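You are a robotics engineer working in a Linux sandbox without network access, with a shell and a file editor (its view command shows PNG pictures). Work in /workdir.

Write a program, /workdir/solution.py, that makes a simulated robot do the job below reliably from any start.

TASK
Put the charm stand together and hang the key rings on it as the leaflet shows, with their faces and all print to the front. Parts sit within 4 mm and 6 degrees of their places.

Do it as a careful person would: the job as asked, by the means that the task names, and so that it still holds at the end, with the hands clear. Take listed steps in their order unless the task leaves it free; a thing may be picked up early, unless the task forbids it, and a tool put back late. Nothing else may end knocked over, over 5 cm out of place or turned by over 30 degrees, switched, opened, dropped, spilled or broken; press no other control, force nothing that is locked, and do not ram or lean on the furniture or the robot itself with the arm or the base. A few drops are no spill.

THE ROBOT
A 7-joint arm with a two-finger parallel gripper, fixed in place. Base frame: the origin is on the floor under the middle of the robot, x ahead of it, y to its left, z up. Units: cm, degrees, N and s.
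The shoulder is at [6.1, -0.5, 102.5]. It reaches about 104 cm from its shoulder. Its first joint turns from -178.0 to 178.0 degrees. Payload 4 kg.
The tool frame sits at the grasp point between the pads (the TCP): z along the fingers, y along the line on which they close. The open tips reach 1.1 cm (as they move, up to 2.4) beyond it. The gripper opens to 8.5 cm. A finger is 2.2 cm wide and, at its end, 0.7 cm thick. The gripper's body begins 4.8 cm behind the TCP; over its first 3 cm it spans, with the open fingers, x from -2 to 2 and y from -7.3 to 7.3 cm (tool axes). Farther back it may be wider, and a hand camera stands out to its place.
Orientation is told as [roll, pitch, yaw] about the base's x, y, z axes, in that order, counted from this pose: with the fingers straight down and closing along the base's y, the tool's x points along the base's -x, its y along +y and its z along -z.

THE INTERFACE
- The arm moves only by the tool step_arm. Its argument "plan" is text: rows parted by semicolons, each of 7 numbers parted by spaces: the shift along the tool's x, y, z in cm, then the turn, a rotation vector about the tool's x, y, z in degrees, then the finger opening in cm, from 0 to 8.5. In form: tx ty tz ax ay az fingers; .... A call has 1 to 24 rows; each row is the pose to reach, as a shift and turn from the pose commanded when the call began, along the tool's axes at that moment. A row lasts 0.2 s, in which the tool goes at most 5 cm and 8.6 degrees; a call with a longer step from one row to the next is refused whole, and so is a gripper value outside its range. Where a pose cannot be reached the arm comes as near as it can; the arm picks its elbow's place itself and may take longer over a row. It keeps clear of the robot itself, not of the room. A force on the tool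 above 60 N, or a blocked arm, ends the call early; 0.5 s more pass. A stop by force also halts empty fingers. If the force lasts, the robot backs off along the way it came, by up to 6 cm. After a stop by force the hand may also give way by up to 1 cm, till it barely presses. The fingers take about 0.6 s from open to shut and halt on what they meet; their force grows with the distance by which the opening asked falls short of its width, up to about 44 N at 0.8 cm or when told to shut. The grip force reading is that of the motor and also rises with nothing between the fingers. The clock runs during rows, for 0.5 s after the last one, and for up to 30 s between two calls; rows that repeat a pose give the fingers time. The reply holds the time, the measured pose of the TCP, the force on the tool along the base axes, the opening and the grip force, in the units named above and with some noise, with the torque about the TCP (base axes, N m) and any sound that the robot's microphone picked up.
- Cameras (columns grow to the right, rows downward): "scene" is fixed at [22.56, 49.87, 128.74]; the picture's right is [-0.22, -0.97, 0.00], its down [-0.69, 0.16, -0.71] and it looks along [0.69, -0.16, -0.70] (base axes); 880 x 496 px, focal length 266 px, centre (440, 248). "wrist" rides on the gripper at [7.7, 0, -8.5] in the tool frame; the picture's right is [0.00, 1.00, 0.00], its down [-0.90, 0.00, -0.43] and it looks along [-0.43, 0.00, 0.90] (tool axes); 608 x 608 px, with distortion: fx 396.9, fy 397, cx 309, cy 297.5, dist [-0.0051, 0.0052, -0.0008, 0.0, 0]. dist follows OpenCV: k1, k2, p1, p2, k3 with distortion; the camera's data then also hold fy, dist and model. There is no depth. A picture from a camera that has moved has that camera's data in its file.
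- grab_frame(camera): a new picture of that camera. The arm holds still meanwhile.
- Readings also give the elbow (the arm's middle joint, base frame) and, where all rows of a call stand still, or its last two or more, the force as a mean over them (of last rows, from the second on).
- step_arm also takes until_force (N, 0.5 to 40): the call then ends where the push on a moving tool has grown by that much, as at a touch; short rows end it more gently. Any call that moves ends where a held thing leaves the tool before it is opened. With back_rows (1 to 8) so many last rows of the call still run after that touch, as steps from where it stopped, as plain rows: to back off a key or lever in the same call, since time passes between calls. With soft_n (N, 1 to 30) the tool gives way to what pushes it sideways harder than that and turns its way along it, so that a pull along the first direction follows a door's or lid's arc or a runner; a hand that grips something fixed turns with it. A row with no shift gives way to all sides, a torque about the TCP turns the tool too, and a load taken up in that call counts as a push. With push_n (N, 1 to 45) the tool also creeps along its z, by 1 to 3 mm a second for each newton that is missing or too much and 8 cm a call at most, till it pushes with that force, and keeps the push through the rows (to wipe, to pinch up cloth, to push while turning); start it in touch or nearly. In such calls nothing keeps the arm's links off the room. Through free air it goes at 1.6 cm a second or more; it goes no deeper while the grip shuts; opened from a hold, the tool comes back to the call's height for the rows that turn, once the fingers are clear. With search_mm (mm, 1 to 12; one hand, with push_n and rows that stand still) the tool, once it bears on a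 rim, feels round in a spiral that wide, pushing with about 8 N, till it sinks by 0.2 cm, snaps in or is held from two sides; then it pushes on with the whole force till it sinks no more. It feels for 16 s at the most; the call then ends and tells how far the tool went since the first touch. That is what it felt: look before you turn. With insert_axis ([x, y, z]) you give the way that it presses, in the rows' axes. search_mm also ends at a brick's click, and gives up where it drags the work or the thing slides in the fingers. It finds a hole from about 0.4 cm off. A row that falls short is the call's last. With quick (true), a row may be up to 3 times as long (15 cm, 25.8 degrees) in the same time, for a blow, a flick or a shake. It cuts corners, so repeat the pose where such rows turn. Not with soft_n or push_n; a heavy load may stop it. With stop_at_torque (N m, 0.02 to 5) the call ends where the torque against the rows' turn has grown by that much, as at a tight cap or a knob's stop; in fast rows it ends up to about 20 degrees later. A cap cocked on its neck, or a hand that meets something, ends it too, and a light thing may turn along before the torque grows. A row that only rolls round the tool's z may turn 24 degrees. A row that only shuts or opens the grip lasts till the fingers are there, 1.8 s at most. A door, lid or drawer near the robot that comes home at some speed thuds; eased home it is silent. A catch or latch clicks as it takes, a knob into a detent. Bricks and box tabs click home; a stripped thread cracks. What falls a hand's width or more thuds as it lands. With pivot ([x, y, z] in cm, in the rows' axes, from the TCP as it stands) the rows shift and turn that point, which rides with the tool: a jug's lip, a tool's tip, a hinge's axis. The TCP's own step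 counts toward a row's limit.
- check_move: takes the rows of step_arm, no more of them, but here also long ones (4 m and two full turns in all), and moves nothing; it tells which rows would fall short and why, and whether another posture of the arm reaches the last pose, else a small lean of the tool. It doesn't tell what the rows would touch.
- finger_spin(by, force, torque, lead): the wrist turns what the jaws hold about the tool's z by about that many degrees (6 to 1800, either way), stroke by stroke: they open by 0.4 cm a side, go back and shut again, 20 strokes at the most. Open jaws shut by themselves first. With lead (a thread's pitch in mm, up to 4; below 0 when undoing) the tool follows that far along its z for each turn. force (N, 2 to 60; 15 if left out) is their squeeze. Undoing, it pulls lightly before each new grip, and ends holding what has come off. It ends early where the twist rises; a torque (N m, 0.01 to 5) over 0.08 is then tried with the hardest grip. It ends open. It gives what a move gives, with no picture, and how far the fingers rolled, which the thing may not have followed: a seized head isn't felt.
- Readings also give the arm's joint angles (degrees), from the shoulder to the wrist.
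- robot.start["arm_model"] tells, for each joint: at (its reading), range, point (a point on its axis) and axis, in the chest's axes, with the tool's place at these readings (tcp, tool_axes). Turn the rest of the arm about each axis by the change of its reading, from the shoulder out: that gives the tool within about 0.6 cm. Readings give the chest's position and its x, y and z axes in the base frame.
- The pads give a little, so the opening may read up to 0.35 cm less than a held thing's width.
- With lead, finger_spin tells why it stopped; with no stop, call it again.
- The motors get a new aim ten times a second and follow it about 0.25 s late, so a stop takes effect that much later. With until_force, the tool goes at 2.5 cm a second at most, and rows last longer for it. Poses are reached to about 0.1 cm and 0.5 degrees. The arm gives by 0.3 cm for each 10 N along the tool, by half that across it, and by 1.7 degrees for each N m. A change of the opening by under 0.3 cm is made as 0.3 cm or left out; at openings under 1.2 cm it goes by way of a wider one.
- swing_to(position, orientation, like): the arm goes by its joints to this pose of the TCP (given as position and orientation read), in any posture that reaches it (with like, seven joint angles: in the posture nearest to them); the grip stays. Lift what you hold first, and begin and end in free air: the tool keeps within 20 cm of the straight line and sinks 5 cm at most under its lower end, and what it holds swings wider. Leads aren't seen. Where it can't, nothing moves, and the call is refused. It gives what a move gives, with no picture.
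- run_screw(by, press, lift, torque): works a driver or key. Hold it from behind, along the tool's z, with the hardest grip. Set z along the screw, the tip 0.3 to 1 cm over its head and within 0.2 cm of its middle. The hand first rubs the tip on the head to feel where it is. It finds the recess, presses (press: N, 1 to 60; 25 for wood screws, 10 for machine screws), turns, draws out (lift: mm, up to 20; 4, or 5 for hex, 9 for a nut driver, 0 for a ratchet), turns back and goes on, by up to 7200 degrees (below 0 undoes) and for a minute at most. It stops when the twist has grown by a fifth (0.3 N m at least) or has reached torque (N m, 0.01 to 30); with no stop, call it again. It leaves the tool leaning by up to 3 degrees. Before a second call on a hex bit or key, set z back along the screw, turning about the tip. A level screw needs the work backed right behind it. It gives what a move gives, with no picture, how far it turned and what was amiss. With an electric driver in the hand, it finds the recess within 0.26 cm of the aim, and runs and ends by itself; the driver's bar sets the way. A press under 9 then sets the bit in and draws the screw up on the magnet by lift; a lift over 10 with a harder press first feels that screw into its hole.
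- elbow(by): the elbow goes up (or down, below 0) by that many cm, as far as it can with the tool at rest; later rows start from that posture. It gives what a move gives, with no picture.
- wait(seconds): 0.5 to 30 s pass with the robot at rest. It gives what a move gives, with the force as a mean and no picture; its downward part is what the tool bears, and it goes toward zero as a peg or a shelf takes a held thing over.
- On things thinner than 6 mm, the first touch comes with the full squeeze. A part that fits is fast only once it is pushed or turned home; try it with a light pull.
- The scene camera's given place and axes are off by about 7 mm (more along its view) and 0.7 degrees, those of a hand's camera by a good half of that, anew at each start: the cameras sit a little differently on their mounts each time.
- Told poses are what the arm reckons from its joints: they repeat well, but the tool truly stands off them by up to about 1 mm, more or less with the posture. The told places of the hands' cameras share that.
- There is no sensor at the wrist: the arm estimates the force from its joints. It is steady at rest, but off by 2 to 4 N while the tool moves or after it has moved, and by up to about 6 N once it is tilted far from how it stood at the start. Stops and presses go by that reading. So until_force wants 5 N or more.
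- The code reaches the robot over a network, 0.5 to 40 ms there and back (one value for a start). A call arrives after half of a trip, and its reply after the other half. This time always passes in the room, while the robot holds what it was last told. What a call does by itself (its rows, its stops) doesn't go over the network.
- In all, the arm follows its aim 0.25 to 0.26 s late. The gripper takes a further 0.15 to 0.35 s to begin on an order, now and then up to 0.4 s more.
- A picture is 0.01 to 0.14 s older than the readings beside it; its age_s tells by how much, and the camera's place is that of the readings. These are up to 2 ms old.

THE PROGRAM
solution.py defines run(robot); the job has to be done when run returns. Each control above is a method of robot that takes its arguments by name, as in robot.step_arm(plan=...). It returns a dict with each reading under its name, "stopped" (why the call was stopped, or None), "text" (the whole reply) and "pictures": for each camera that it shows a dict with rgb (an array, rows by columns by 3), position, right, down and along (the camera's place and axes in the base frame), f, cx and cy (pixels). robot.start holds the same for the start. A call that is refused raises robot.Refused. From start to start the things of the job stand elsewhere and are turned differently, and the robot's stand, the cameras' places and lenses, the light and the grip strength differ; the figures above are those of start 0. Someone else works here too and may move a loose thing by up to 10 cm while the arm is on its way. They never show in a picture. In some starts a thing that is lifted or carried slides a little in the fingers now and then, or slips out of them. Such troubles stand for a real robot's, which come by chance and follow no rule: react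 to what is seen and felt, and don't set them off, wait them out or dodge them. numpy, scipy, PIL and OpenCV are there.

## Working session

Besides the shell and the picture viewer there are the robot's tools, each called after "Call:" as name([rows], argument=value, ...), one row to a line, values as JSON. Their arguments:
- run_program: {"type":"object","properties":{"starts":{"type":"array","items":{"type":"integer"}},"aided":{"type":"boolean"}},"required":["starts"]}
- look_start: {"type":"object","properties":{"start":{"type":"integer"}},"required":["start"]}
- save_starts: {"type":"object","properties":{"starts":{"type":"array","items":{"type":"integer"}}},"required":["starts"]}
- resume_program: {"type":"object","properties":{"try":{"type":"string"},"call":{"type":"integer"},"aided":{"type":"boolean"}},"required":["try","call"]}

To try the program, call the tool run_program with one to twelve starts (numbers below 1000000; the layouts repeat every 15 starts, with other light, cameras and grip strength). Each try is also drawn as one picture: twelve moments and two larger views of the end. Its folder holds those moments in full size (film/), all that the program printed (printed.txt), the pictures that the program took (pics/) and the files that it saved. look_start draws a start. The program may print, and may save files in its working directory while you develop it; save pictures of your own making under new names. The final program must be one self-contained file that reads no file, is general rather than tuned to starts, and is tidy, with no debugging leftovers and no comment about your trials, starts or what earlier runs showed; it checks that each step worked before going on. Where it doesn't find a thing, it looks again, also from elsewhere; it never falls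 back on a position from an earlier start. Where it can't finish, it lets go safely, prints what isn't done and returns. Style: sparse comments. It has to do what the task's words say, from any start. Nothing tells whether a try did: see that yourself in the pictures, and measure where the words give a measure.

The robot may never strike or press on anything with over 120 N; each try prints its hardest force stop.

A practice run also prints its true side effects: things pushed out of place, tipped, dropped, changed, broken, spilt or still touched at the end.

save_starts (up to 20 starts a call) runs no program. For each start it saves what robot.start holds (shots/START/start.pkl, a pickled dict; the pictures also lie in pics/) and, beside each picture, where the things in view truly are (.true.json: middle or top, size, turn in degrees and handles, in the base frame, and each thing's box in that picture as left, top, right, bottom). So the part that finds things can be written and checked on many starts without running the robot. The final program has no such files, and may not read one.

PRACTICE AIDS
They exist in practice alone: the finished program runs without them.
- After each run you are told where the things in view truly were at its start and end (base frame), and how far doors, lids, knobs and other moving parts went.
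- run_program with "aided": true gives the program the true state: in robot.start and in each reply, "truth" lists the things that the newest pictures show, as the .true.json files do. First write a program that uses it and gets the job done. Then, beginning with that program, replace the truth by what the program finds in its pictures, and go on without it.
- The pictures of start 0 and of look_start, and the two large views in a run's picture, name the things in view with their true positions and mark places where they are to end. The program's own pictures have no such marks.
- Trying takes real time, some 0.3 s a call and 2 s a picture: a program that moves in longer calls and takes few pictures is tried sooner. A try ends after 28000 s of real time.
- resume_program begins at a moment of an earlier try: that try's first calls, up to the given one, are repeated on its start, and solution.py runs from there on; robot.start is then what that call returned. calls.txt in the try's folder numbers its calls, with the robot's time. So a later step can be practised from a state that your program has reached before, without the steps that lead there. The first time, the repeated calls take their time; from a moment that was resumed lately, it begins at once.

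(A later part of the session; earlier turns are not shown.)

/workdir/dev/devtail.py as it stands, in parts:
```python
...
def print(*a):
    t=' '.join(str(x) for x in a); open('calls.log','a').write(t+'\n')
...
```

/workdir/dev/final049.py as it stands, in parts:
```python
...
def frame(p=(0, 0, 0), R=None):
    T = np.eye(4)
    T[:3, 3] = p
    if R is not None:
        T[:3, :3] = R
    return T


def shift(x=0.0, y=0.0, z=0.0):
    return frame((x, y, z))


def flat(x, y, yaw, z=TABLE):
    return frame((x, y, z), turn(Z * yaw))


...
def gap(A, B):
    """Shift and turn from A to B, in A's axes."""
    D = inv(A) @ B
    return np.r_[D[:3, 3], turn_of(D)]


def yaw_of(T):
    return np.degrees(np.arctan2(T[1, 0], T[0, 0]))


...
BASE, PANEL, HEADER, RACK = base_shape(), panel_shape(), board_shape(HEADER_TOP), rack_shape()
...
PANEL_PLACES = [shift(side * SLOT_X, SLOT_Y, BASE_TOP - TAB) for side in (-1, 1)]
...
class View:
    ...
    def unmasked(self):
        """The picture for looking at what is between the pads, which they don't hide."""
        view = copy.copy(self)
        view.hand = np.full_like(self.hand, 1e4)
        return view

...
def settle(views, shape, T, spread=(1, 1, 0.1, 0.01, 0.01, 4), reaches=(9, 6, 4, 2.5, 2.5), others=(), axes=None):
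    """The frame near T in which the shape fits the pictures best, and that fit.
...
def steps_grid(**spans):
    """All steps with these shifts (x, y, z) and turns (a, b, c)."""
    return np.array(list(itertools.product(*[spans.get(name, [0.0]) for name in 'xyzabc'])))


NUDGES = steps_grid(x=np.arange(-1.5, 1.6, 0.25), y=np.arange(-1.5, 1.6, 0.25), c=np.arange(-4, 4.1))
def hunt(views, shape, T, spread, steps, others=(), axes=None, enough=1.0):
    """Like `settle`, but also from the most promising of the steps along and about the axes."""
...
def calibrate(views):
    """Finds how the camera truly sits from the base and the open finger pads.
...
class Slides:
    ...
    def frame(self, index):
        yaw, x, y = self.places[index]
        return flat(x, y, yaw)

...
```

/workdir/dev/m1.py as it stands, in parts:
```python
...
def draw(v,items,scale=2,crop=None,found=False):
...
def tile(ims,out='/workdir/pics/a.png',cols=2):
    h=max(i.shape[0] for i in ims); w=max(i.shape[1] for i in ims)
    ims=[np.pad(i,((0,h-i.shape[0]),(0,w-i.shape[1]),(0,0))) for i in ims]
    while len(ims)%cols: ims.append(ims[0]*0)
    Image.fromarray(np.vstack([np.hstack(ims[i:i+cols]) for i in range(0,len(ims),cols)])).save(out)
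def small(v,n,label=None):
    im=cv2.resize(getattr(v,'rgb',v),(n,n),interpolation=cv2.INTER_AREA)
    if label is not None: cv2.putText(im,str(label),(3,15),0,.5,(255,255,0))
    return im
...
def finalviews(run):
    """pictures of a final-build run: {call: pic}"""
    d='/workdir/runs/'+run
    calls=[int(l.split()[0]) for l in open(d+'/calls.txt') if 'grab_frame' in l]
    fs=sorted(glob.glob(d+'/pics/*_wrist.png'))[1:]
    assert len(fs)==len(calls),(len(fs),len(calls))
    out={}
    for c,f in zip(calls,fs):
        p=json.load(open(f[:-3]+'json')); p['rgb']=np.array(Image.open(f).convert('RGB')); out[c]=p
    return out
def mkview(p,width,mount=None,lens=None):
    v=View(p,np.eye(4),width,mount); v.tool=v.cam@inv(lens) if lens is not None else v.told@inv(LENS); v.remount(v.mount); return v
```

View /workdir/runs/050_start231/film.png

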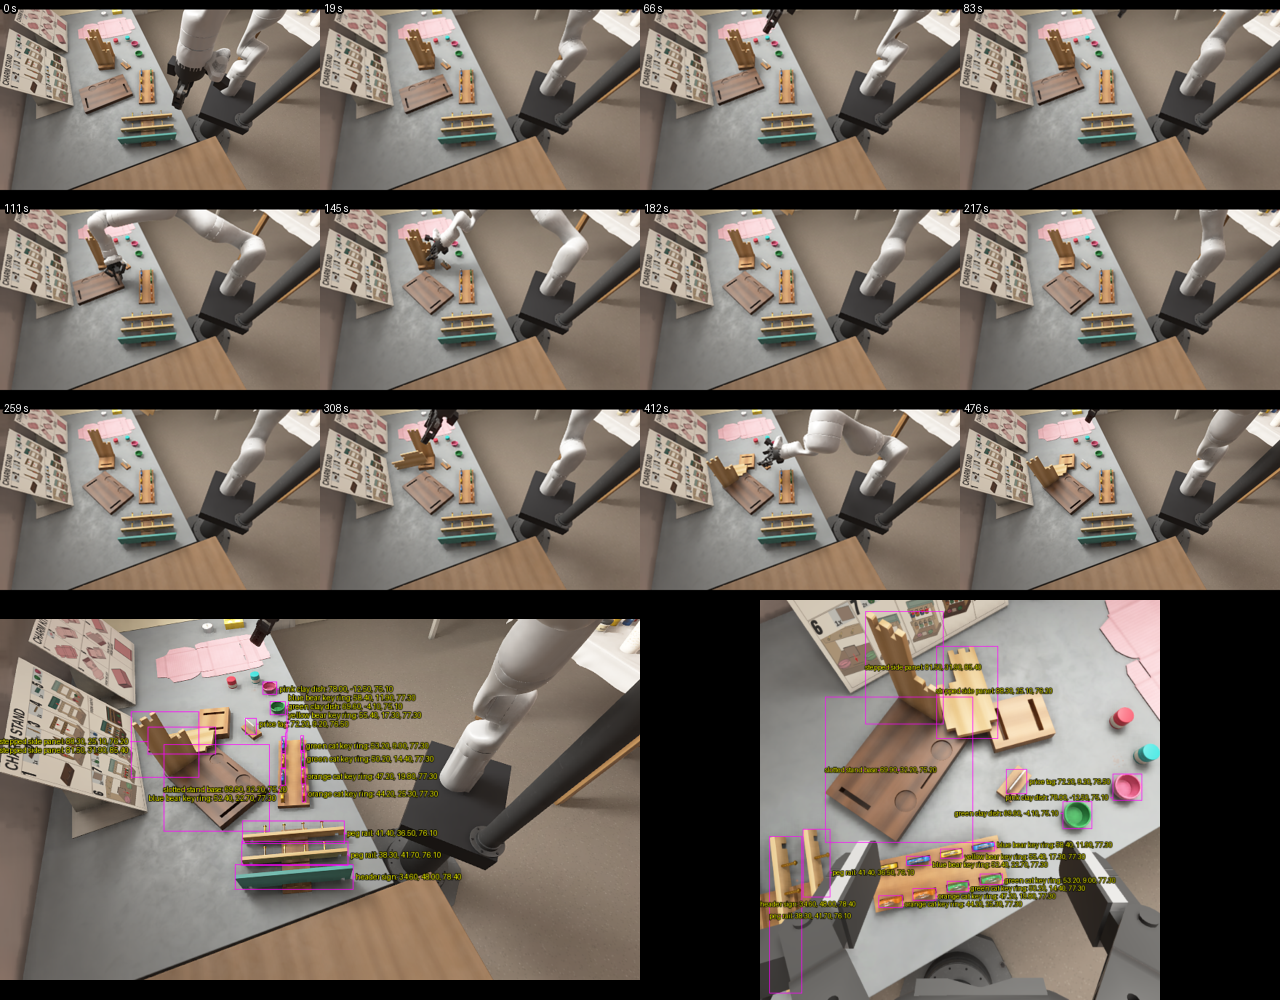

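```bash
cd /workdir && cat dev/src/c_view.py; cat dev/src/e_world.py | sed -n 1,95p
```

```text
# ---------------------------------------------------------------- pictures

DOWNWARD = np.diag([-1.0, 1.0, -1.0])
COMPASS = np.array([heading(angle)[:2] for angle in range(0, 180, 10)]).T


def tool_frame(reading):
    R = Rotation.from_euler('xyz', reading['orientation'], degrees=True).as_matrix()
    return frame(reading['position'], R @ DOWNWARD)


class View:
    """A picture with its camera. `mount` is the camera's true frame within its told one."""

    def __init__(self, pic, tool, width, mount=None):
        u, _, vt = np.linalg.svd(np.array([pic['right'], pic['down'], pic['along']], float).T)
        self.told = frame(pic['position'], u @ vt)
        self.tool, self.width = tool, width
        self.f = np.array([pic['f'], pic.get('fy', pic['f'])])
        self.centre = np.array([pic['cx'], pic['cy']])
        self.dist = np.asarray(pic.get('dist', np.zeros(5)), float)
        self.rgb = np.ascontiguousarray(pic['rgb'][..., :3])
        self.smooth = cv2.GaussianBlur(self.rgb.astype(np.float32), (0, 0), 0.6)
        self.size = np.array(self.rgb.shape[1::-1])
        self.remount(np.eye(4) if mount is None else mount)

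    def remount(self, mount):
        self.mount = mount
        self.hand = hand_depth(self)

    def unmasked(self):
        """The picture for looking at what is between the pads, which they don't hide."""
        view = copy.copy(self)
        view.hand = np.full_like(self.hand, 1e4)
        return view

    @property
    def cam(self):
        return self.told @ self.mount

    @property
    def eye(self):
        return self.cam[:3, 3]

    def pixels(self, Q):
        """Pixels of points given in the camera's frame."""
        z = np.maximum(Q[..., 2], 1e-3)
        x, y = np.clip(Q[..., 0] / z, -3, 3), np.clip(Q[..., 1] / z, -3, 3)
        k1, k2, p1, p2, k3 = self.dist[:5]
        r = np.minimum(x * x + y * y, 2.0)
        g = 1 + r * (k1 + r * (k2 + r * k3))
        uv = np.stack([x * g + 2 * p1 * x * y + p2 * (r + 2 * x * x),
                       y * g + p1 * (r + 2 * y * y) + 2 * p2 * x * y], -1)
        return uv * self.f + self.centre + PIXEL_ORIGIN

    def project(self, P):
        return self.pixels(carry(inv(self.cam), P))

    def open_at(self, uv, depth=1e3):
        """Which pixels lie in the picture and, at that depth, are not behind the hand."""
        inside = ((uv > 3) & (uv < self.size - 4)).all(-1)
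        ij = np.clip(np.rint(uv), 0, self.size - 1).astype(int)
        return inside & (self.hand[ij[..., 1], ij[..., 0]] > depth)

    def sample(self, uv, image=None):
        image = self.smooth if image is None else image
        grid = uv.reshape(uv.shape[0], -1, 2).astype(np.float32)
        out = cv2.remap(image, grid[..., 0], grid[..., 1], cv2.INTER_LINEAR, borderMode=cv2.BORDER_REPLICATE)
        return out.reshape(uv.shape[:-1] + image.shape[2:])


def in_sight(view, shape, T, others):
    """The visible edge samples: their indices, pixels, directions, spacings in pixels and depths."""
    P = carry(T, shape.P)
    uv = view.project(P)
    along = view.project(P + 0.05 * shape.T @ T[:3, :3].T) - uv
    step = norm(along) / 0.05 * shape.pitch
    depth = (P - view.eye) @ view.cam[:3, 2]
    ok = (view.open_at(uv, depth) | shape.on_hand) & (step > 0.4) & (depth > 1)
    for U, boxes in [(T, shape.boxes), *others]:
        if len(boxes) and ok.any():
            ok[ok] = ~blocked(view.eye, P[ok], U, boxes)
    t = along[ok] / norm(along[ok])[:, None]
    return np.flatnonzero(ok), uv[ok], t, step[ok], depth[ok]


def sweep(view, shape, T, moves, others=()):
    """How well the shape lies on the picture's edges after each of the moves, from 0 to 1."""
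    i, _, t, step, depth = in_sight(view, shape, T, others)
    if not len(i):
        return np.zeros(len(moves))
    n = t[:, ::-1] * (-1, 1)
    uv = view.project(np.einsum('mab,nb->mna', moves[:, :3, :3], carry(T, shape.P[i])) + moves[:, None, :3, 3])
    uv += n * (shape.R[i] * view.f[0] / depth)[:, None]
    a, b = (np.log(view.sample(uv + 2 * side * n) + 20) for side in (-1, 1))
    contrast = np.abs(a - b).max(2) * view.open_at(uv, depth)
    weight = np.minimum(step / 2.5, 1) / np.maximum(np.bincount(shape.edge[i])[shape.edge[i]], 3) ** 0.75
    return (contrast / (contrast + 0.12)) @ weight / weight.sum()


def find_edges(view, shape, T, reach, others=()):
    """Looks across each visible edge sample for the picture's edge.

    Gives the samples' indices, the pixels found, the normals, and how plainly each was and could be seen."""
    i, uv, t, step, depth = in_sight(view, shape, T, others)
    if not len(i):
        return i, np.zeros((0, 2)), np.zeros((0, 2)), np.zeros(0), np.zeros(0)
    n = t[:, ::-1] * (-1, 1)
    dark = np.sign(((view.project(carry(T, shape.P[i] + 0.05 * shape.D[i])) - uv) * n).sum(1))
    flank = n * (shape.R[i] * view.f[0] / depth)[:, None]
    uv = uv + flank
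    s = np.arange(-reach - 2, reach + 2.01, 0.5)
    grid = uv[:, None, None] + s[:, None, None] * n[:, None, None] + np.array([-1.0, 0, 1])[:, None] * t[:, None, None]
    colour = view.sample(grid).mean(2)
    slope = (colour[:, 2:] - colour[:, :-2]) / (40 + colour[:, 1:-1].mean(2, keepdims=True)) * 100
    light = slope.mean(2)
    strength = np.sqrt(light ** 2 + 4 * ((slope - light[..., None]) ** 2).mean(2))
    strength[light * dark[:, None] > 0] = 0
    s = s[2:-2]
    a, b, c = strength[:, :-2], strength[:, 1:-1], strength[:, 2:]
    score = np.where((b >= a) & (b > c) & (b > 2.0), np.sqrt(b) / (1 + (s / (0.6 * reach)) ** 2), 0)
    k, row = score.argmax(1), np.arange(len(i))
    a, b, c = a[row, k], b[row, k], c[row, k]
    found = uv + n * (s[k] + 0.25 * (a - c) / np.minimum(a - 2 * b + c, -1e-6))[:, None]
    weight = (score[row, k] > 0) * (view.open_at(found, depth) | shape.on_hand) * np.minimum(b / 6, 1)

    # Parallel edges of the shape that nearly coincide in the picture can't be told apart.
    pairs = KDTree(uv).query_pairs(np.hypot(2.5, step.max()), output_type='ndarray')
    a, b = np.r_[pairs, pairs[:, ::-1]].T
    across, lengthwise = (np.abs(((uv[a] - uv[b]) * axis[a]).sum(1)) for axis in (n, t))
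    twin = (across < 2.5) & (lengthwise < step[a]) & (np.abs((t[a] * t[b]).sum(1)) > 0.9)
    twin &= shape.edge[i[a]] != shape.edge[i[b]]
    worth = np.minimum(step / 2.5, 1) * np.where(np.isin(row, a[twin]), 0.15, 1.0)
    return i, found - flank, n, weight * worth, worth


class Fit:
    """Fits parameters x so that shapes lie on the edges of pictures.

    `scene(x)` lists (view, shape, the shape's frame, the camera's frame, others that hide it).
    `spread` is how far each parameter is expected to lie from zero."""

    def __init__(self, scene, spread, reaches=(6, 4, 2.5, 2), start=None):
        spread = np.asarray(spread, float)
        self.x = np.zeros(len(spread)) if start is None else np.array(start, float)
        for reach in reaches:
            self.matches = [find_edges(v, s, v.cam @ inv(cam) @ T, reach, others)
                            for v, s, T, cam, others in scene(self.x)]
            weight = np.concatenate([m[3] for m in self.matches])
            r = self.misses(scene, self.x)
            J = np.stack([(self.misses(scene, self.x + 1e-3 * e) - r) * 1e3 for e in np.eye(len(spread))], 1)
            d = np.zeros(len(spread))
            for soft in np.geomspace(0.8, 0.22, 6) * reach:
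                w = weight / (1 + ((r + J @ d) / soft) ** 2) ** 2
                H = J.T @ (J * w[:, None]) + np.diag(1 / spread ** 2)
                d = -np.linalg.solve(H, J.T @ (w * r) + (self.x / spread ** 2))
            self.x = self.x + d

        # The share of the visible edges that were found in place; a long edge counts little more than a short one.
        worth, slack = [], []
        for (v, s, T, cam, _), (i, *_, plain) in zip(scene(self.x), self.matches):
            worth.append(plain / np.sqrt(np.maximum(np.bincount(s.edge[i], plain)[s.edge[i]], 3)))
            slack.append(np.clip(0.06 * v.f[0] / norm(carry(T, s.P[i]) - cam[:3, 3]), 1, 2.5))
        worth, miss = np.concatenate(worth), np.where(weight > 0, np.abs(r + J @ d) / np.concatenate(slack), np.inf)
        worth = worth / (worth.sum() + 0.1)
        self.seen, self.share, self.snugness = len(miss), worth @ (miss < 1), worth @ (1 / (1 + 4 * miss ** 2))

        # The same share for the direction in which the edges hold the shape worst.
        facing = (np.concatenate([m[2] for m in self.matches]) @ COMPASS) ** 2
        self.weakest = np.min((worth * (miss < 1)) @ facing / (worth @ facing + 0.002))

    def misses(self, scene, x):
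        return np.concatenate([((v.pixels(carry(inv(cam) @ T, s.P[i])) - found) * n).sum(1)
                               for (v, s, T, cam, _), (i, found, n, *_) in zip(scene(x), self.matches)])



# ---------------------------------------------------------------- the table and what is on it

def misfit(shape, A, B):
    """Shift of the shape's middle and its turn from frame A to frame B."""
    d = gap(A @ frame(shape.middle), B @ frame(shape.middle))
    return d * (1, 1, 1, 1, 1, shape is not DISH)


class Thing:
    """A shape whose frame is kept relative to what carries it; `place` is where on the base it has been set.

    A part that is `lost` may lie as in one of the `hints`; `missed` lists the grasps that have failed on it."""

    def __init__(self, name, shape, local=None, parent=None, colour=None):
        self.name, self.shape, self.local, self.parent, self.colour = name, shape, local, parent, colour
        self.place, self.lost, self.fallen, self.tint = None, False, False, None
        self.hints, self.missed = [], []

    @property
    def hung(self):
        return self.shape in (CAT, BEAR) and self.place is not None

    @property
    def T(self):
        return self.local if self.parent is None else self.parent.T @ self.local

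    @property
    def root(self):
        return self if self.parent is None else self.parent.root

    @property
    def known(self):
        return self.root.T is not None and not (self.lost and self.hints)

    @property
    def seat(self):
        """Its frame within its root's."""
        return np.eye(4) if self.parent is None else self.parent.seat @ self.local

    def seated(self, slack=0.4):
        d = misfit(self.shape, self.place, self.local)
        return max(norm(d[:2]), d[2], norm(d[3:]) / 13) < slack

    def put(self, T, parent=None):
        self.parent, self.local = parent, T if parent is None else inv(parent.T) @ T


class World:
    def __init__(self):
        self.things = []

    def add(self, *args, **options):
        self.things.append(Thing(*args, **options))
        return self.things[-1]

    def family(self, root):
        return [t for t in self.things if t.root is root]

    def whole(self, root):
        """The shape of a thing with all that it carries and that can't swing."""
        return group([(t.shape, t.seat) for t in self.family(root) if not t.hung])

    def solids(self, without=()):
        return [(t.T, t.shape.boxes) for t in self.things if t not in without and t.known]


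def distances(solids, P, r):
    """How far spheres are from the solids and the table, up to 4 cm."""
    least = np.minimum(P[..., 2] - r - TABLE, 4.0)
    for T, boxes in solids:
        lo, hi = (boxes[:, 0] - boxes[:, 1]).min(0), (boxes[:, 0] + boxes[:, 1]).max(0)
        near = norm(P - carry(T, (lo + hi) / 2)) - r - norm(hi - lo) / 2 < least
        if near.any():
            least[near] = np.minimum(least[near], box_distance(P[near], T, boxes) - (r + 0 * least)[near])
    return least


def clearance(solids, balls, poses):
    """For each pose, the least distance of the spheres, given in the tool's frame."""
    return distances(solids, np.array([carry(T, balls[:, :3]) for T in poses]), balls[:, 3]).min(1)


def path_poses(waypoints, step=1.0):
    poses = [waypoints[0]]
    for A, B in zip(waypoints, waypoints[1:]):
        d = gap(A, B)
        count = int(np.ceil((norm(d[:3]) + 0.25 * norm(d[3:])) / step + 1e-6))
        poses += [A @ nudge(d * (i + 1) / count) for i in range(count)]
    return poses


def raised(T, z):
    """T lifted to that height, and drawn in if the arm's reach asks for it."""
```

```bash
cd /workdir && sed -n 95,146p dev/src/e_world.py; grep -n "def hunt" -B22 -A22 dev/src/c2_find.py; sed -n 1,34p dev/m1.py
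```

```text
    """T lifted to that height, and drawn in if the arm's reach asks for it."""
    T = shift(z=max(0, z - T[2, 3])) @ T
    for _ in range(30):
        wrist = T[:3, 3] - WRIST_BACK * T[:3, 2] - SHOULDER
        if norm(wrist) < REACH[1]:
            break
        T = frame(-heading(bearing(wrist + SHOULDER))) @ T
    return T


def span(poses):
    """The way gone at each pose, a degree counting as a quarter of a centimetre."""
    steps = [gap(A, B) for A, B in zip(poses, poses[1:])]
    return np.cumsum([0] + [norm(d[:3]) + 0.25 * norm(d[3:]) for d in steps])


def halfway(A, B):
    """A tool frame between two; a large turn goes by way of the camera's being uppermost."""
    if norm(gap(A, B)[3:]) < 110:
        return between(A, B, 0.5)
    p = (A[:3, 3] + B[:3, 3]) / 2
    x, y, z = A[:3, 2] + B[:3, 2] + 0.5 * heading(bearing(p))
    return aim(p, np.degrees(np.arctan2(y, x)), np.degrees(np.arctan2(np.hypot(x, y), -z)))


def route(solids, balls, start, goal, margin=2.5):
    """Waypoints from start to goal that keep clear and within reach."""
    options = [[goal]]
    for out, back in itertools.product((0, 7), repeat=2):
        first, last = start @ shift(z=-out), goal @ shift(z=-back)
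        for z in np.arange(min(first[2, 3], last[2, 3]), 124, 4):
            A, B = raised(first, z), raised(last, z)
            middle = halfway(A, B)
            outward = heading(bearing(middle[:3, 3]))
            options += [[first, A, frame(outward * d) @ middle, B, last, goal] for d in (0, -7, 7, -14)]
    ends = 0.8 * clearance(solids, balls, [start, goal]) - 0.05
    reach = min(0, reach_margin(start), reach_margin(goal)) - 0.3
    best = -np.inf, None
    for waypoints in sorted(options, key=lambda option: span([start, *option])[-1]):
        if min(map(reach_margin, path_poses([start, *waypoints], 6))) < reach:
            continue
        poses = path_poses([start, *waypoints], 2)
        gone = span(poses)
        need = np.minimum(margin, np.minimum(ends[0] + 0.15 * gone, ends[1] + 0.15 * (gone[-1] - gone)))
        room = clearance(solids, balls, poses)
        if (room - need).min() >= 0:
            return waypoints
        if room.min() > min(0.5, *ends) - 0.3:
            best = max(best, (np.minimum(room - need, 0).min(), waypoints), key=lambda b: b[0])
    if best[1] is None:
        raise Trouble('there is no clear way for the arm')
    return best[1]
3-
4-HUES = {'pink': (310, 365), 'green': (90, 160), 'teal': (158, 200)}
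5-
6-
7-def settle(views, shape, T, spread=(1, 1, 0.1, 0.01, 0.01, 4), reaches=(9, 6, 4, 2.5, 2.5), others=(), axes=None):
8-    """The frame near T in which the shape fits the pictures best, and that fit.
9-
10-    `spread` counts along and about `axes`, by default the room's at T's origin."""
11-    axes = frame(T[:3, 3]) if axes is None else axes
12-    within = inv(axes) @ T
13-    fit = Fit(lambda x: [(v, shape, axes @ nudge(x) @ within, v.cam, others) for v in views], spread, reaches)
14-    return nudge(gap(np.eye(4), axes @ nudge(fit.x) @ within)), fit
15-
16-
17-def steps_grid(**spans):
18-    """All steps with these shifts (x, y, z) and turns (a, b, c)."""
19-    return np.array(list(itertools.product(*[spans.get(name, [0.0]) for name in 'xyzabc'])))
20-
21-
22-NUDGES = steps_grid(x=np.arange(-1.5, 1.6, 0.25), y=np.arange(-1.5, 1.6, 0.25), c=np.arange(-4, 4.1))
23-
24-
25:def hunt(views, shape, T, spread, steps, others=(), axes=None, enough=1.0):
26-    """Like `settle`, but also from the most promising of the steps along and about the axes."""
27-    axes = frame(T[:3, 3]) if axes is None else axes
28-    found = [settle(views, shape, T, spread, (6, 4, 2.5, 2.5), others, axes)]
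29-    if found[0][1].share >= enough:
30-        return found[0]
31-    moves = np.tile(np.eye(4), (len(steps), 1, 1))
32-    moves[:, :3, :3], moves[:, :3, 3] = Rotation.from_rotvec(steps[:, 3:], degrees=True).as_matrix(), steps[:, :3]
33-    moves = axes @ moves @ inv(axes)
34-    score = np.concatenate([sum(sweep(v, shape, T, part, others) for v in views)
35-                            for part in np.array_split(moves, len(moves) * len(shape.P) // 400000 + 1)])
36-    for _ in range(min(10, len(steps))):
37-        k = score.argmax()
38-        score[norm((steps - steps[k]) / (0.25, 0.25, 0.25, 2, 2, 2)) < 1] = 0
39-        found.append(settle(views, shape, moves[k] @ T, spread, (6, 4, 2.5, 2.5), others, moves[k] @ axes))
40-
41-    def worth(U, fit):
42-        toll = np.abs(gap(axes, U @ inv(T) @ axes)) @ (0.06, 0.06, 0.025, 0.006, 0.006, 0.006)
43-        return fit.snugness * (fit.seen > 0.4 * found[0][1].seen) - toll
44-
45-    return max(found, key=lambda f: worth(*f))
46-
47-
import sys,pickle,glob,json,time
sys.path.insert(0,"/workdir/dev")
debug=lambda *a,**k: None
for _f in sorted(glob.glob('/workdir/dev/src/*.py'),key=lambda f:f.split('/')[-1].replace('2_','z').replace('3_','zz')): exec(compile(open(_f).read(),_f,'exec'))
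np.set_printoptions(suppress=True,linewidth=200)
from PIL import Image
def load(run,i,mount=None): return View(pickle.load(open(f'/workdir/runs/{run}/v{i}.pkl','rb'))['pictures']['wrist'],np.eye(4),8.5,mount)
def edge_offsets(items,shape,reach=2.5):
    rows={}
    for v,T,others in items:
        i,found,n,w,_=find_edges(v,shape,T,reach,others)
        if not len(i): continue
        f=lambda d:((v.project(carry(T,shape.P[i]+d))-found)*n).sum(1)
        r=f(0); J=np.stack([(f(e*1e-3)-r)*1e3 for e in np.eye(3)],1)
        for k,e in enumerate(shape.edge[i]): rows.setdefault(e,[]).append((*J[k],r[k],w[k]))
    for e in sorted(rows):
        a=np.array(rows[e]); J,r,w0=a[:,:3],a[:,3],a[:,4]; d=np.zeros(3)
        if w0.sum()<3: continue
        for s in (2,1,.7,.5,.5):
            w=w0/(1+((r+J@d)/s)**2)**2; H=J.T@(J*w[:,None])+np.eye(3)*30; d=-np.linalg.solve(H,J.T@(w*r))
        P=shape.P[shape.edge==e]; sd=np.sqrt(np.diag(np.linalg.inv(H)))
        print(e,'mid',P.mean(0).round(2),'dir',shape.T[shape.edge==e][0].round(1),'->',(P.mean(0)+d).round(3),'sd',sd.round(2),int(w.sum()))
def draw(v,items,scale=2,crop=None,found=False):
    im=cv2.resize(v.rgb,None,fx=scale,fy=scale,interpolation=cv2.INTER_CUBIC)
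    for shape,T,*o in items:
        i,fo,n,w,_=find_edges(v,shape,T,2.5,o[0] if o else ())
        uv=v.project(carry(T,shape.P[i]))
        for p,q,ww in zip(uv,fo,w):
            p=(p+.5)*scale-.5
            cv2.circle(im,(int(round(p[0])),int(round(p[1]))),1 if scale>1.4 else 0,(0,255,0) if ww>0 else (255,0,255),-1)
    if crop is not None:
        uv=np.concatenate([v.project(carry(T,s.P)) for s,T,*o in items]); lo=np.clip(uv.min(0)-crop,0,607)*scale; hi=np.clip(uv.max(0)+crop,0,608)*scale
        im=im[int(lo[1]):int(hi[1]),int(lo[0]):int(hi[0])]
    return im
```

```bash
cd /workdir && cat > dev/t125.py <<'E'
from m1 import *
run='050_start231'
P=finalviews(run); ks=sorted(P)
mount,lens=calibrate([mkview(P[k],8.5) for k in ks[:5]])
B=flat(69.9,32.2,-16); ims=[]
V=[mkview(P[k],8.5,mount,lens) for k in (60,)]
B,f=settle(V,BASE,B,(0.7,0.7,0.1,0.1,0.1,2),axes=frame(B[:3,3])); print(B[:3,3],yaw_of(B),f.share,f.weakest)
for c in (73,75,108,110,143,145,180,182):
    v=mkview(P[c],0.9,mount,lens)
    way=None
    U=B@shift(z=(4 if c in (75,110,145,182) else 6))@PANEL_PLACES[1]
    U,fl=hunt([v.unmasked()],PANEL,U,(0.5,0.5,1,1,1.5,1),steps_grid(z=np.arange(-4,4,.2)),(),U)
    T,fit=hunt([v],BASE,B,(0.7,0.7,0.1,0.1,0.1,2),NUDGES,[(U,PANEL.boxes)],frame(B[:3,3]),0.58)
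    print(c,gap(B,T).round(2),round(fit.share,2),round(fit.weakest,2),fit.seen,'panel',gap(B@PANEL_PLACES[1],U).round(2),round(fl.share,2))
    if c<111: ims.append(draw(v,[(BASE,T,[(U,PANEL.boxes)]),(PANEL,U)],1))
tile(ims,cols=2)
E
cd dev && python3 t125.py
```

```text
[69.94149111 32.13084673 73.89656785] -16.49213145355535 0.7331957405595944 0.644461783121518
73 [-0.06  0.03 -0.    0.01  0.02  0.08] 0.85 0.59 105 panel [ 0.19 -0.    8.48  0.09 -0.7  -0.45] 0.55
75 [-0.    0.04  0.    0.   -0.    0.03] 0.99 0.0 70 panel [-0.02  0.02  3.45 -0.38 -0.32 -0.32] 0.66
108 [-0.08  0.03  0.    0.    0.01  0.15] 0.89 0.84 113 panel [ 0.15  0.22  7.37  0.55 -0.34 -0.76] 0.68
110 [-0.    0.03  0.    0.   -0.    0.05] 0.99 0.0 64 panel [ 0.03  0.13  2.17 -0.41  0.06  0.09] 0.68
143 [-0.1   0.    0.02  0.01  0.02  0.11] 0.99 0.99 110 panel [-0.22 -0.93  6.95  0.64  0.05  0.62] 0.58
145 [-0.    0.03  0.    0.   -0.    0.06] 0.99 0.0 66 panel [-0.1   0.03  3.68  0.31  0.01  0.07] 0.7
180 [-0.08  0.    0.    0.    0.01  0.1 ] 1.0 0.99 122 panel [-0.05 -0.85  6.29  0.69  0.25 -0.09] 0.58
182 [-0.    0.02  0.    0.   -0.    0.17] 0.97 0.01 66 panel [-0.17 -0.08  3.87  0.7   0.23 -0.04] 0.67
```

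View /workdir/pics/a.png

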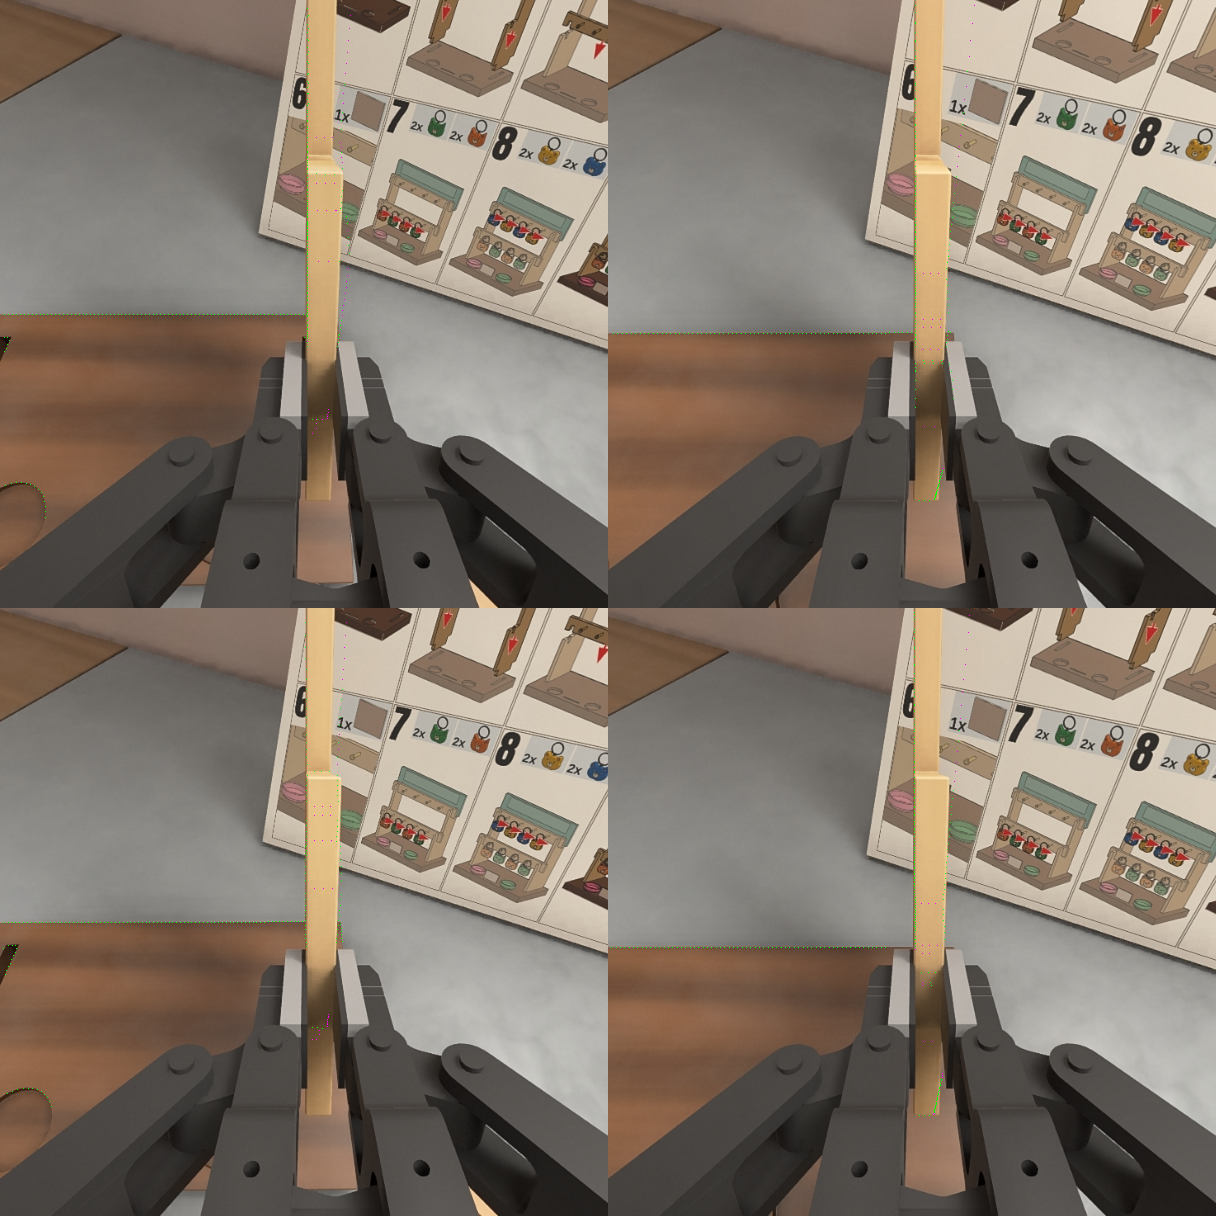

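```bash
cd /workdir && cat dev/src/e2_ways.py | sed -n 1,150p; awk '$2>300 && $2<480' runs/050_start230/calls.txt | grep -v check_move | sed 's/ s step_arm/s/; s/ s grab_frame/P/; s/ s swing_to/W/' | tr '\n' ';' | cut -c1-2300
```

```text
# ---------------------------------------------------------------- ways to take and set a part

STANDOFF = 7.0
LOOSE = 1.5
FORK = 1.3
RING_PUSH = aim((0, -0.09, RING_Z + 0.7), 90, 60) @ shift(x=-1.05, z=-tip_reach(FORK))
RING_PINCH = aim((0, 0.5, RING_Z + 0.4), 90, 60) @ shift(x=-1.05, z=-tip_reach(RING_WIDTH))


def pinch(point, azimuth, tilt, width, inset):
    """Tool frame whose pads, at that opening, meet `point` at `inset` behind their tips."""
    return aim(point, azimuth, tilt) @ shift(z=inset - tip_reach(width))


def low_pinch(floor, azimuth, tilt, width, inset):
    """A pinch on the z axis whose lowest corner is at `floor`."""
    height = floor + inset * np.cos(np.radians(tilt)) + 0.95 * abs(np.sin(np.radians(tilt)))
    return pinch(Z * height, azimuth, tilt, width, inset)


class Way:
    """A grasp, in the part's frame, and the part's frames on its way in, within that of the site where it is set.

    The hand comes from `standoff` and closes at `take`, which is askew to the grasp where the part is to roll into it.
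    Where the part catches, it is rocked by the `sways`."""

    def __init__(self, grasp, width, play, path, cost, sways=(), take=None, standoff=None):
        self.grasp, self.width, self.opening, self.path, self.cost = grasp, width, width + play, path, cost
        self.sways, self.release = sways, width + (0.9 if len(sways) else 0.35)
        self.doubt = 1.15 if sways is BOARD_SWAYS else 0.35
        self.take = grasp if take is None else take
        self.standoff = self.take @ shift(z=-STANDOFF) if standoff is None else standoff

    def along(self, path, sways=(), cost=0):
        return Way(self.grasp, self.width, self.opening - self.width, path, self.cost + cost, sways, self.take)

    def taking(self, start):
        standoff, take = start @ self.standoff, start @ self.take
        return [standoff, between(standoff, take, 0.5), take, shift(z=3.5) @ take]

    def setting(self, site):
        placed = [site @ T @ self.grasp for T in self.path]
        return placed + [placed[-1] @ shift(z=-STANDOFF)]

    def room_to_take(self, shape, start, solids):
        """The least of the room and the reach that are left; below 0 if the hand can't do it."""
        taking = self.taking(start)
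        reach = min(map(reach_margin, taking))
        if reach < 0:
            return reach - 0.3
        wide, own = hand_balls(self.opening), box_distance(carry(self.grasp, BODY_BALLS[:, :3]), np.eye(4), shape.boxes)
        if (own - BODY_BALLS[:, 3]).min() < 0.3:
            return -1.0
        return min(1.5, reach, clearance(solids, wide[PAD_BALLS:], taking).min(),
                   clearance(solids, wide[:PAD_BALLS], taking).min() * 8 + 1)

    def room_to_set(self, site, solids):
        setting = self.setting(site)
        reach = min(map(reach_margin, setting))
        if reach < 0:
            return reach - 0.3
        return min(1.5, reach, clearance(solids, hand_balls(self.width + 0.4)[PAD_BALLS:], setting).min())

    def room_to_open(self, site, solids):
        return clearance(solids, hand_balls(self.opening)[:PAD_BALLS], self.setting(site)[-2:]).min() * 8 + 1

    def merit(self, room):
        return room if room < 0 else room / (1 + self.cost)


def figure_eight(along, across, rounds):
    """Rockings of growing width."""
    phase = np.linspace(0, 2 * np.pi, 23)[:, None]
    return [width * (np.sin(phase) * along + np.sin(2 * phase) * across) for width in 0.17 * np.arange(1, rounds + 1)]


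PANEL_SWAYS = figure_eight((1, 0, 0, 0, 0, 0), (0, 0.3, 0, 0, 0, 0), 2)
BOARD_SWAYS = figure_eight((1, 0, 0, 0, 0, 0), (0, 0, 0, 0, 0, 4), 6)
SMALL_SWAYS = figure_eight((0, 1, 0, 0, 0, 0), (0.7, 0, 0, 0, 0, 0), 3)


def from_above(grasp, seat, depth):
    hover = shift(z=depth + LOOSE) @ seat
    return [hover @ frame(-4 * grasp[:3, 2]), hover, shift(z=depth + 0.3) @ seat, seat]


def straight_down(seat):
    return [shift(z=z) @ seat for z in (5, 3.5, 1.3, 0)]


def heel_first(grasp, seat):
    """The tab's far corner dips into the slot and slides to its end; then the panel comes upright."""
    steps = [(-0.4, TAB + 0.3, 6), (-0.4, TAB - 0.45, 6), (0.12, TAB - 0.45, 6), (0.06, TAB - 0.55, 0)]
    tipped = [seat @ frame((0, 3.5 + y, z), turn(X * -tip)) @ shift(y=-3.5) for y, z, tip in steps]
    return from_above(grasp, seat, TAB)[:2] + tipped + [seat]


def onto_peg(seat, lean):
    """The ring passes the peg's head on its axis, and then sinks onto it; it leans about where it will bear."""
    steps = [(-5.5, 0.2, HANG + 1.0), (-2.4, 0.2, HANG), (-0.45, 0.15, HANG), (-0.45, 0.05, 0.05)]
    bearing_z = RING_Z + RING_R
    return [seat @ frame((x, y, bearing_z + z), turn(X * lean)) @ shift(z=-bearing_z) for y, x, z in steps]


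def edge_on(tilt):
    """A cost for grasps in which the camera sees little of a flat part's faces."""
    return max(0, 1 - abs(tilt - 37) / 19)


def ways(shape, seat):
    """Ways for a part that stands upright."""
    if shape is PANEL:
        for tilt, height in ((50, 7.5), (60, 8.5), (40, 10.5)):
            grasp = pinch((0, -3.0, height), 90, tilt, 2 * HALF, 1.3)
            yield Way(grasp, 2 * HALF, 2.0, heel_first(grasp, seat), abs(tilt - 50) / 40, PANEL_SWAYS)
    elif shape in (RAIL, HEADER):
        floors = (1.35, 1.8) if shape is RAIL else (HEADER_TOP - 3.0, HEADER_TOP - 2.1)
        for azimuth, tilt, floor in itertools.product((0, 180), (10, 18, 26, 34, 42, 50), floors):
            grasp, cost = low_pinch(floor, azimuth, tilt, 2 * HALF, 1.0), abs(tilt - 28) / 40 + 3 * (floor > floors[0])
            yield Way(grasp, 2 * HALF, 1.2, from_above(grasp, seat, LAP), cost, BOARD_SWAYS)
    elif shape is TAG:
        for tilt in (56, 50, 22, 40):
            grasp = low_pinch(2.1, 90, tilt, 5.0, 1.0)
            yield Way(grasp, 5.0, 1.4, from_above(grasp, seat, TAG_DEPTH), edge_on(tilt), SMALL_SWAYS)
    elif shape is DISH:
        for tilt, azimuth, spin in itertools.product((25, 35, 45, 55, 65), range(-75, 91, 15), range(30, 121, 15)):
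            grasp = low_pinch(RECESS_DEPTH + 0.3, azimuth, tilt, 2 * DISH_R, 0.7)
            path = from_above(grasp, seat @ frame(R=turn(Z * (spin - azimuth))), RECESS_DEPTH)
            cost = abs(tilt - 33) / 40 + abs(spin - 80) / 100 + abs(azimuth - 10) / 300
            yield Way(grasp, 2 * DISH_R, 1.6, path, cost, SMALL_SWAYS)
    else:
        for tilt, hanging in itertools.product((56, 50, 45, 28, 24, 20, 17, 14, 11, 8), (42, 36, 30)):
            width, floor = (3.77, 1.3) if shape is CAT else (4.03, 1.4)
            grasp, lean = shift(y=-0.25) @ low_pinch(floor, 90, tilt, width, 0.6), max(0, hanging - tilt)
            yield Way(grasp, width, 1.0, onto_peg(seat, lean), lean / 30 + edge_on(tilt), standoff=shift(z=6) @ grasp)


# ---------------------------------------------------------------- ways for a part that has fallen or is hard to reach

def axes_of(y, z):
    return np.c_[np.cross(y, z), y, z]


def pinch_sites(shape):
    """Where the finger tips may go: the deepest point, the line of closing, the side they come from, and the width."""
    if shape is RAIL:
        yield (0, -1.8, PEG_Z), X, -Y, 5.8
    for side in (-1, 1):
139 300.3s;140 302.6s;141 302.6P;142 305.2s;143 307.1s;144 308.6s;145 310.9s;147 317.1s;148 318.4s;149 318.4P;151 329.4W;153 331.4s;154 331.4P;156 335.1s;157 335.1P;159 345.5W;162 350.4s;163 350.4P;164 354.2s;165 355.9s;166 358.4s;167 358.4P;169 365.0s;170 366.3s;171 366.3P;172 368.5s;173 368.5P;174 370.3s;175 372.8s;176 377.9s;177 379.3s;178 380.6s;179 382.9s;180 382.9P;182 387.6s;183 387.6P;185 393.4s;186 393.4P;187 397.3s;188 398.8s;189 400.3s;190 405.4s;191 406.7s;192 408.6s;193 410.9s;194 410.9P;197 417.3s;198 417.3P;199 421.2s;200 422.7s;201 425.1s;202 425.1P;204 432.0s;205 432.0P;206 434.2s;207 434.2P;208 436.0s;209 438.9s;210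 444.0s;211 445.4s;212 446.9s;213 449.2s;214 449.2P;221 453.8s;222 455.0W;225 462.2s;226 462.2P;227 466.0s;228 467.5s;229 470.0s;230 470.0P;232 475.2s;233 475.2P;234 477.5s;235 477.5P;236 479.3s;
```

```bash
cd /workdir && cat > dev/t126.py <<'E'
from m1 import *
run=sys.argv[1]; P=finalviews(run)
cs=list(map(int,sys.argv[3:])); n=int(sys.argv[2])
tile([small(P[c]['rgb'],n,c) for c in cs],cols=1320//n)
E
cd dev && python3 t126.py 050_start228 608 114 116 123 128
```

```text
(no output)
```

View /workdir/pics/a.png

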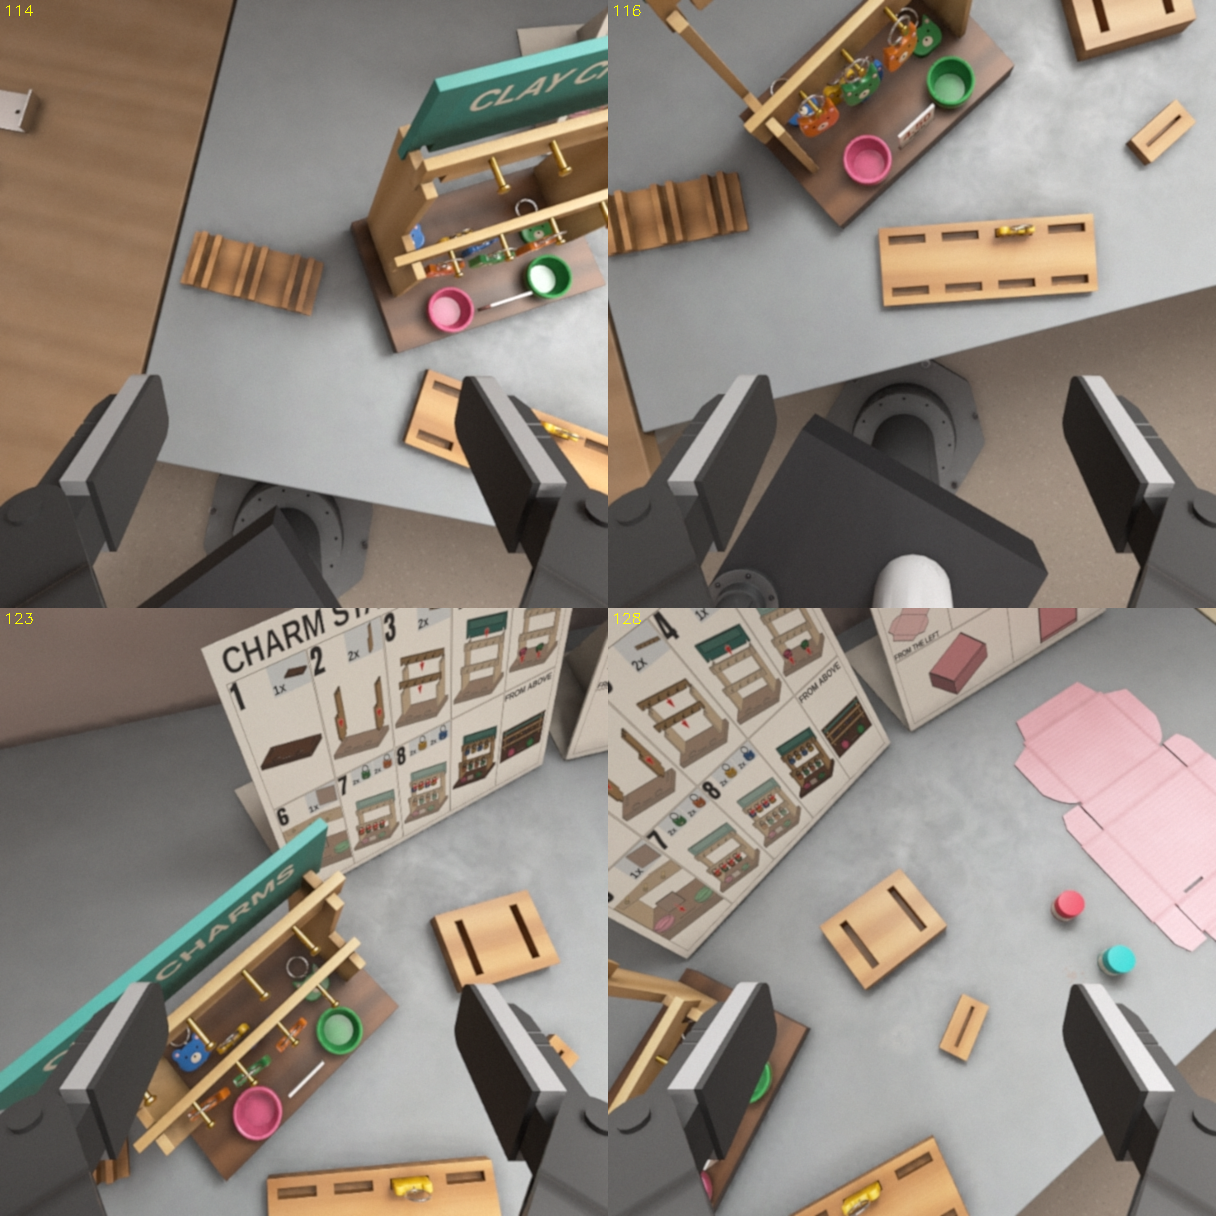

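```bash
cd /workdir/dev && sed -i "s|fs=sorted(glob.glob(d+'/pics/\*_wrist.png'))\[1:\]|fs=sorted(glob.glob(d+'/pics/*_wrist.png'),key=lambda f:int(f.split('/')[-1].split('_')[0]))[1:]|" m1.py && python3 t126.py 050_start228 608 102 114 116 123
```

```text
(no output)
```

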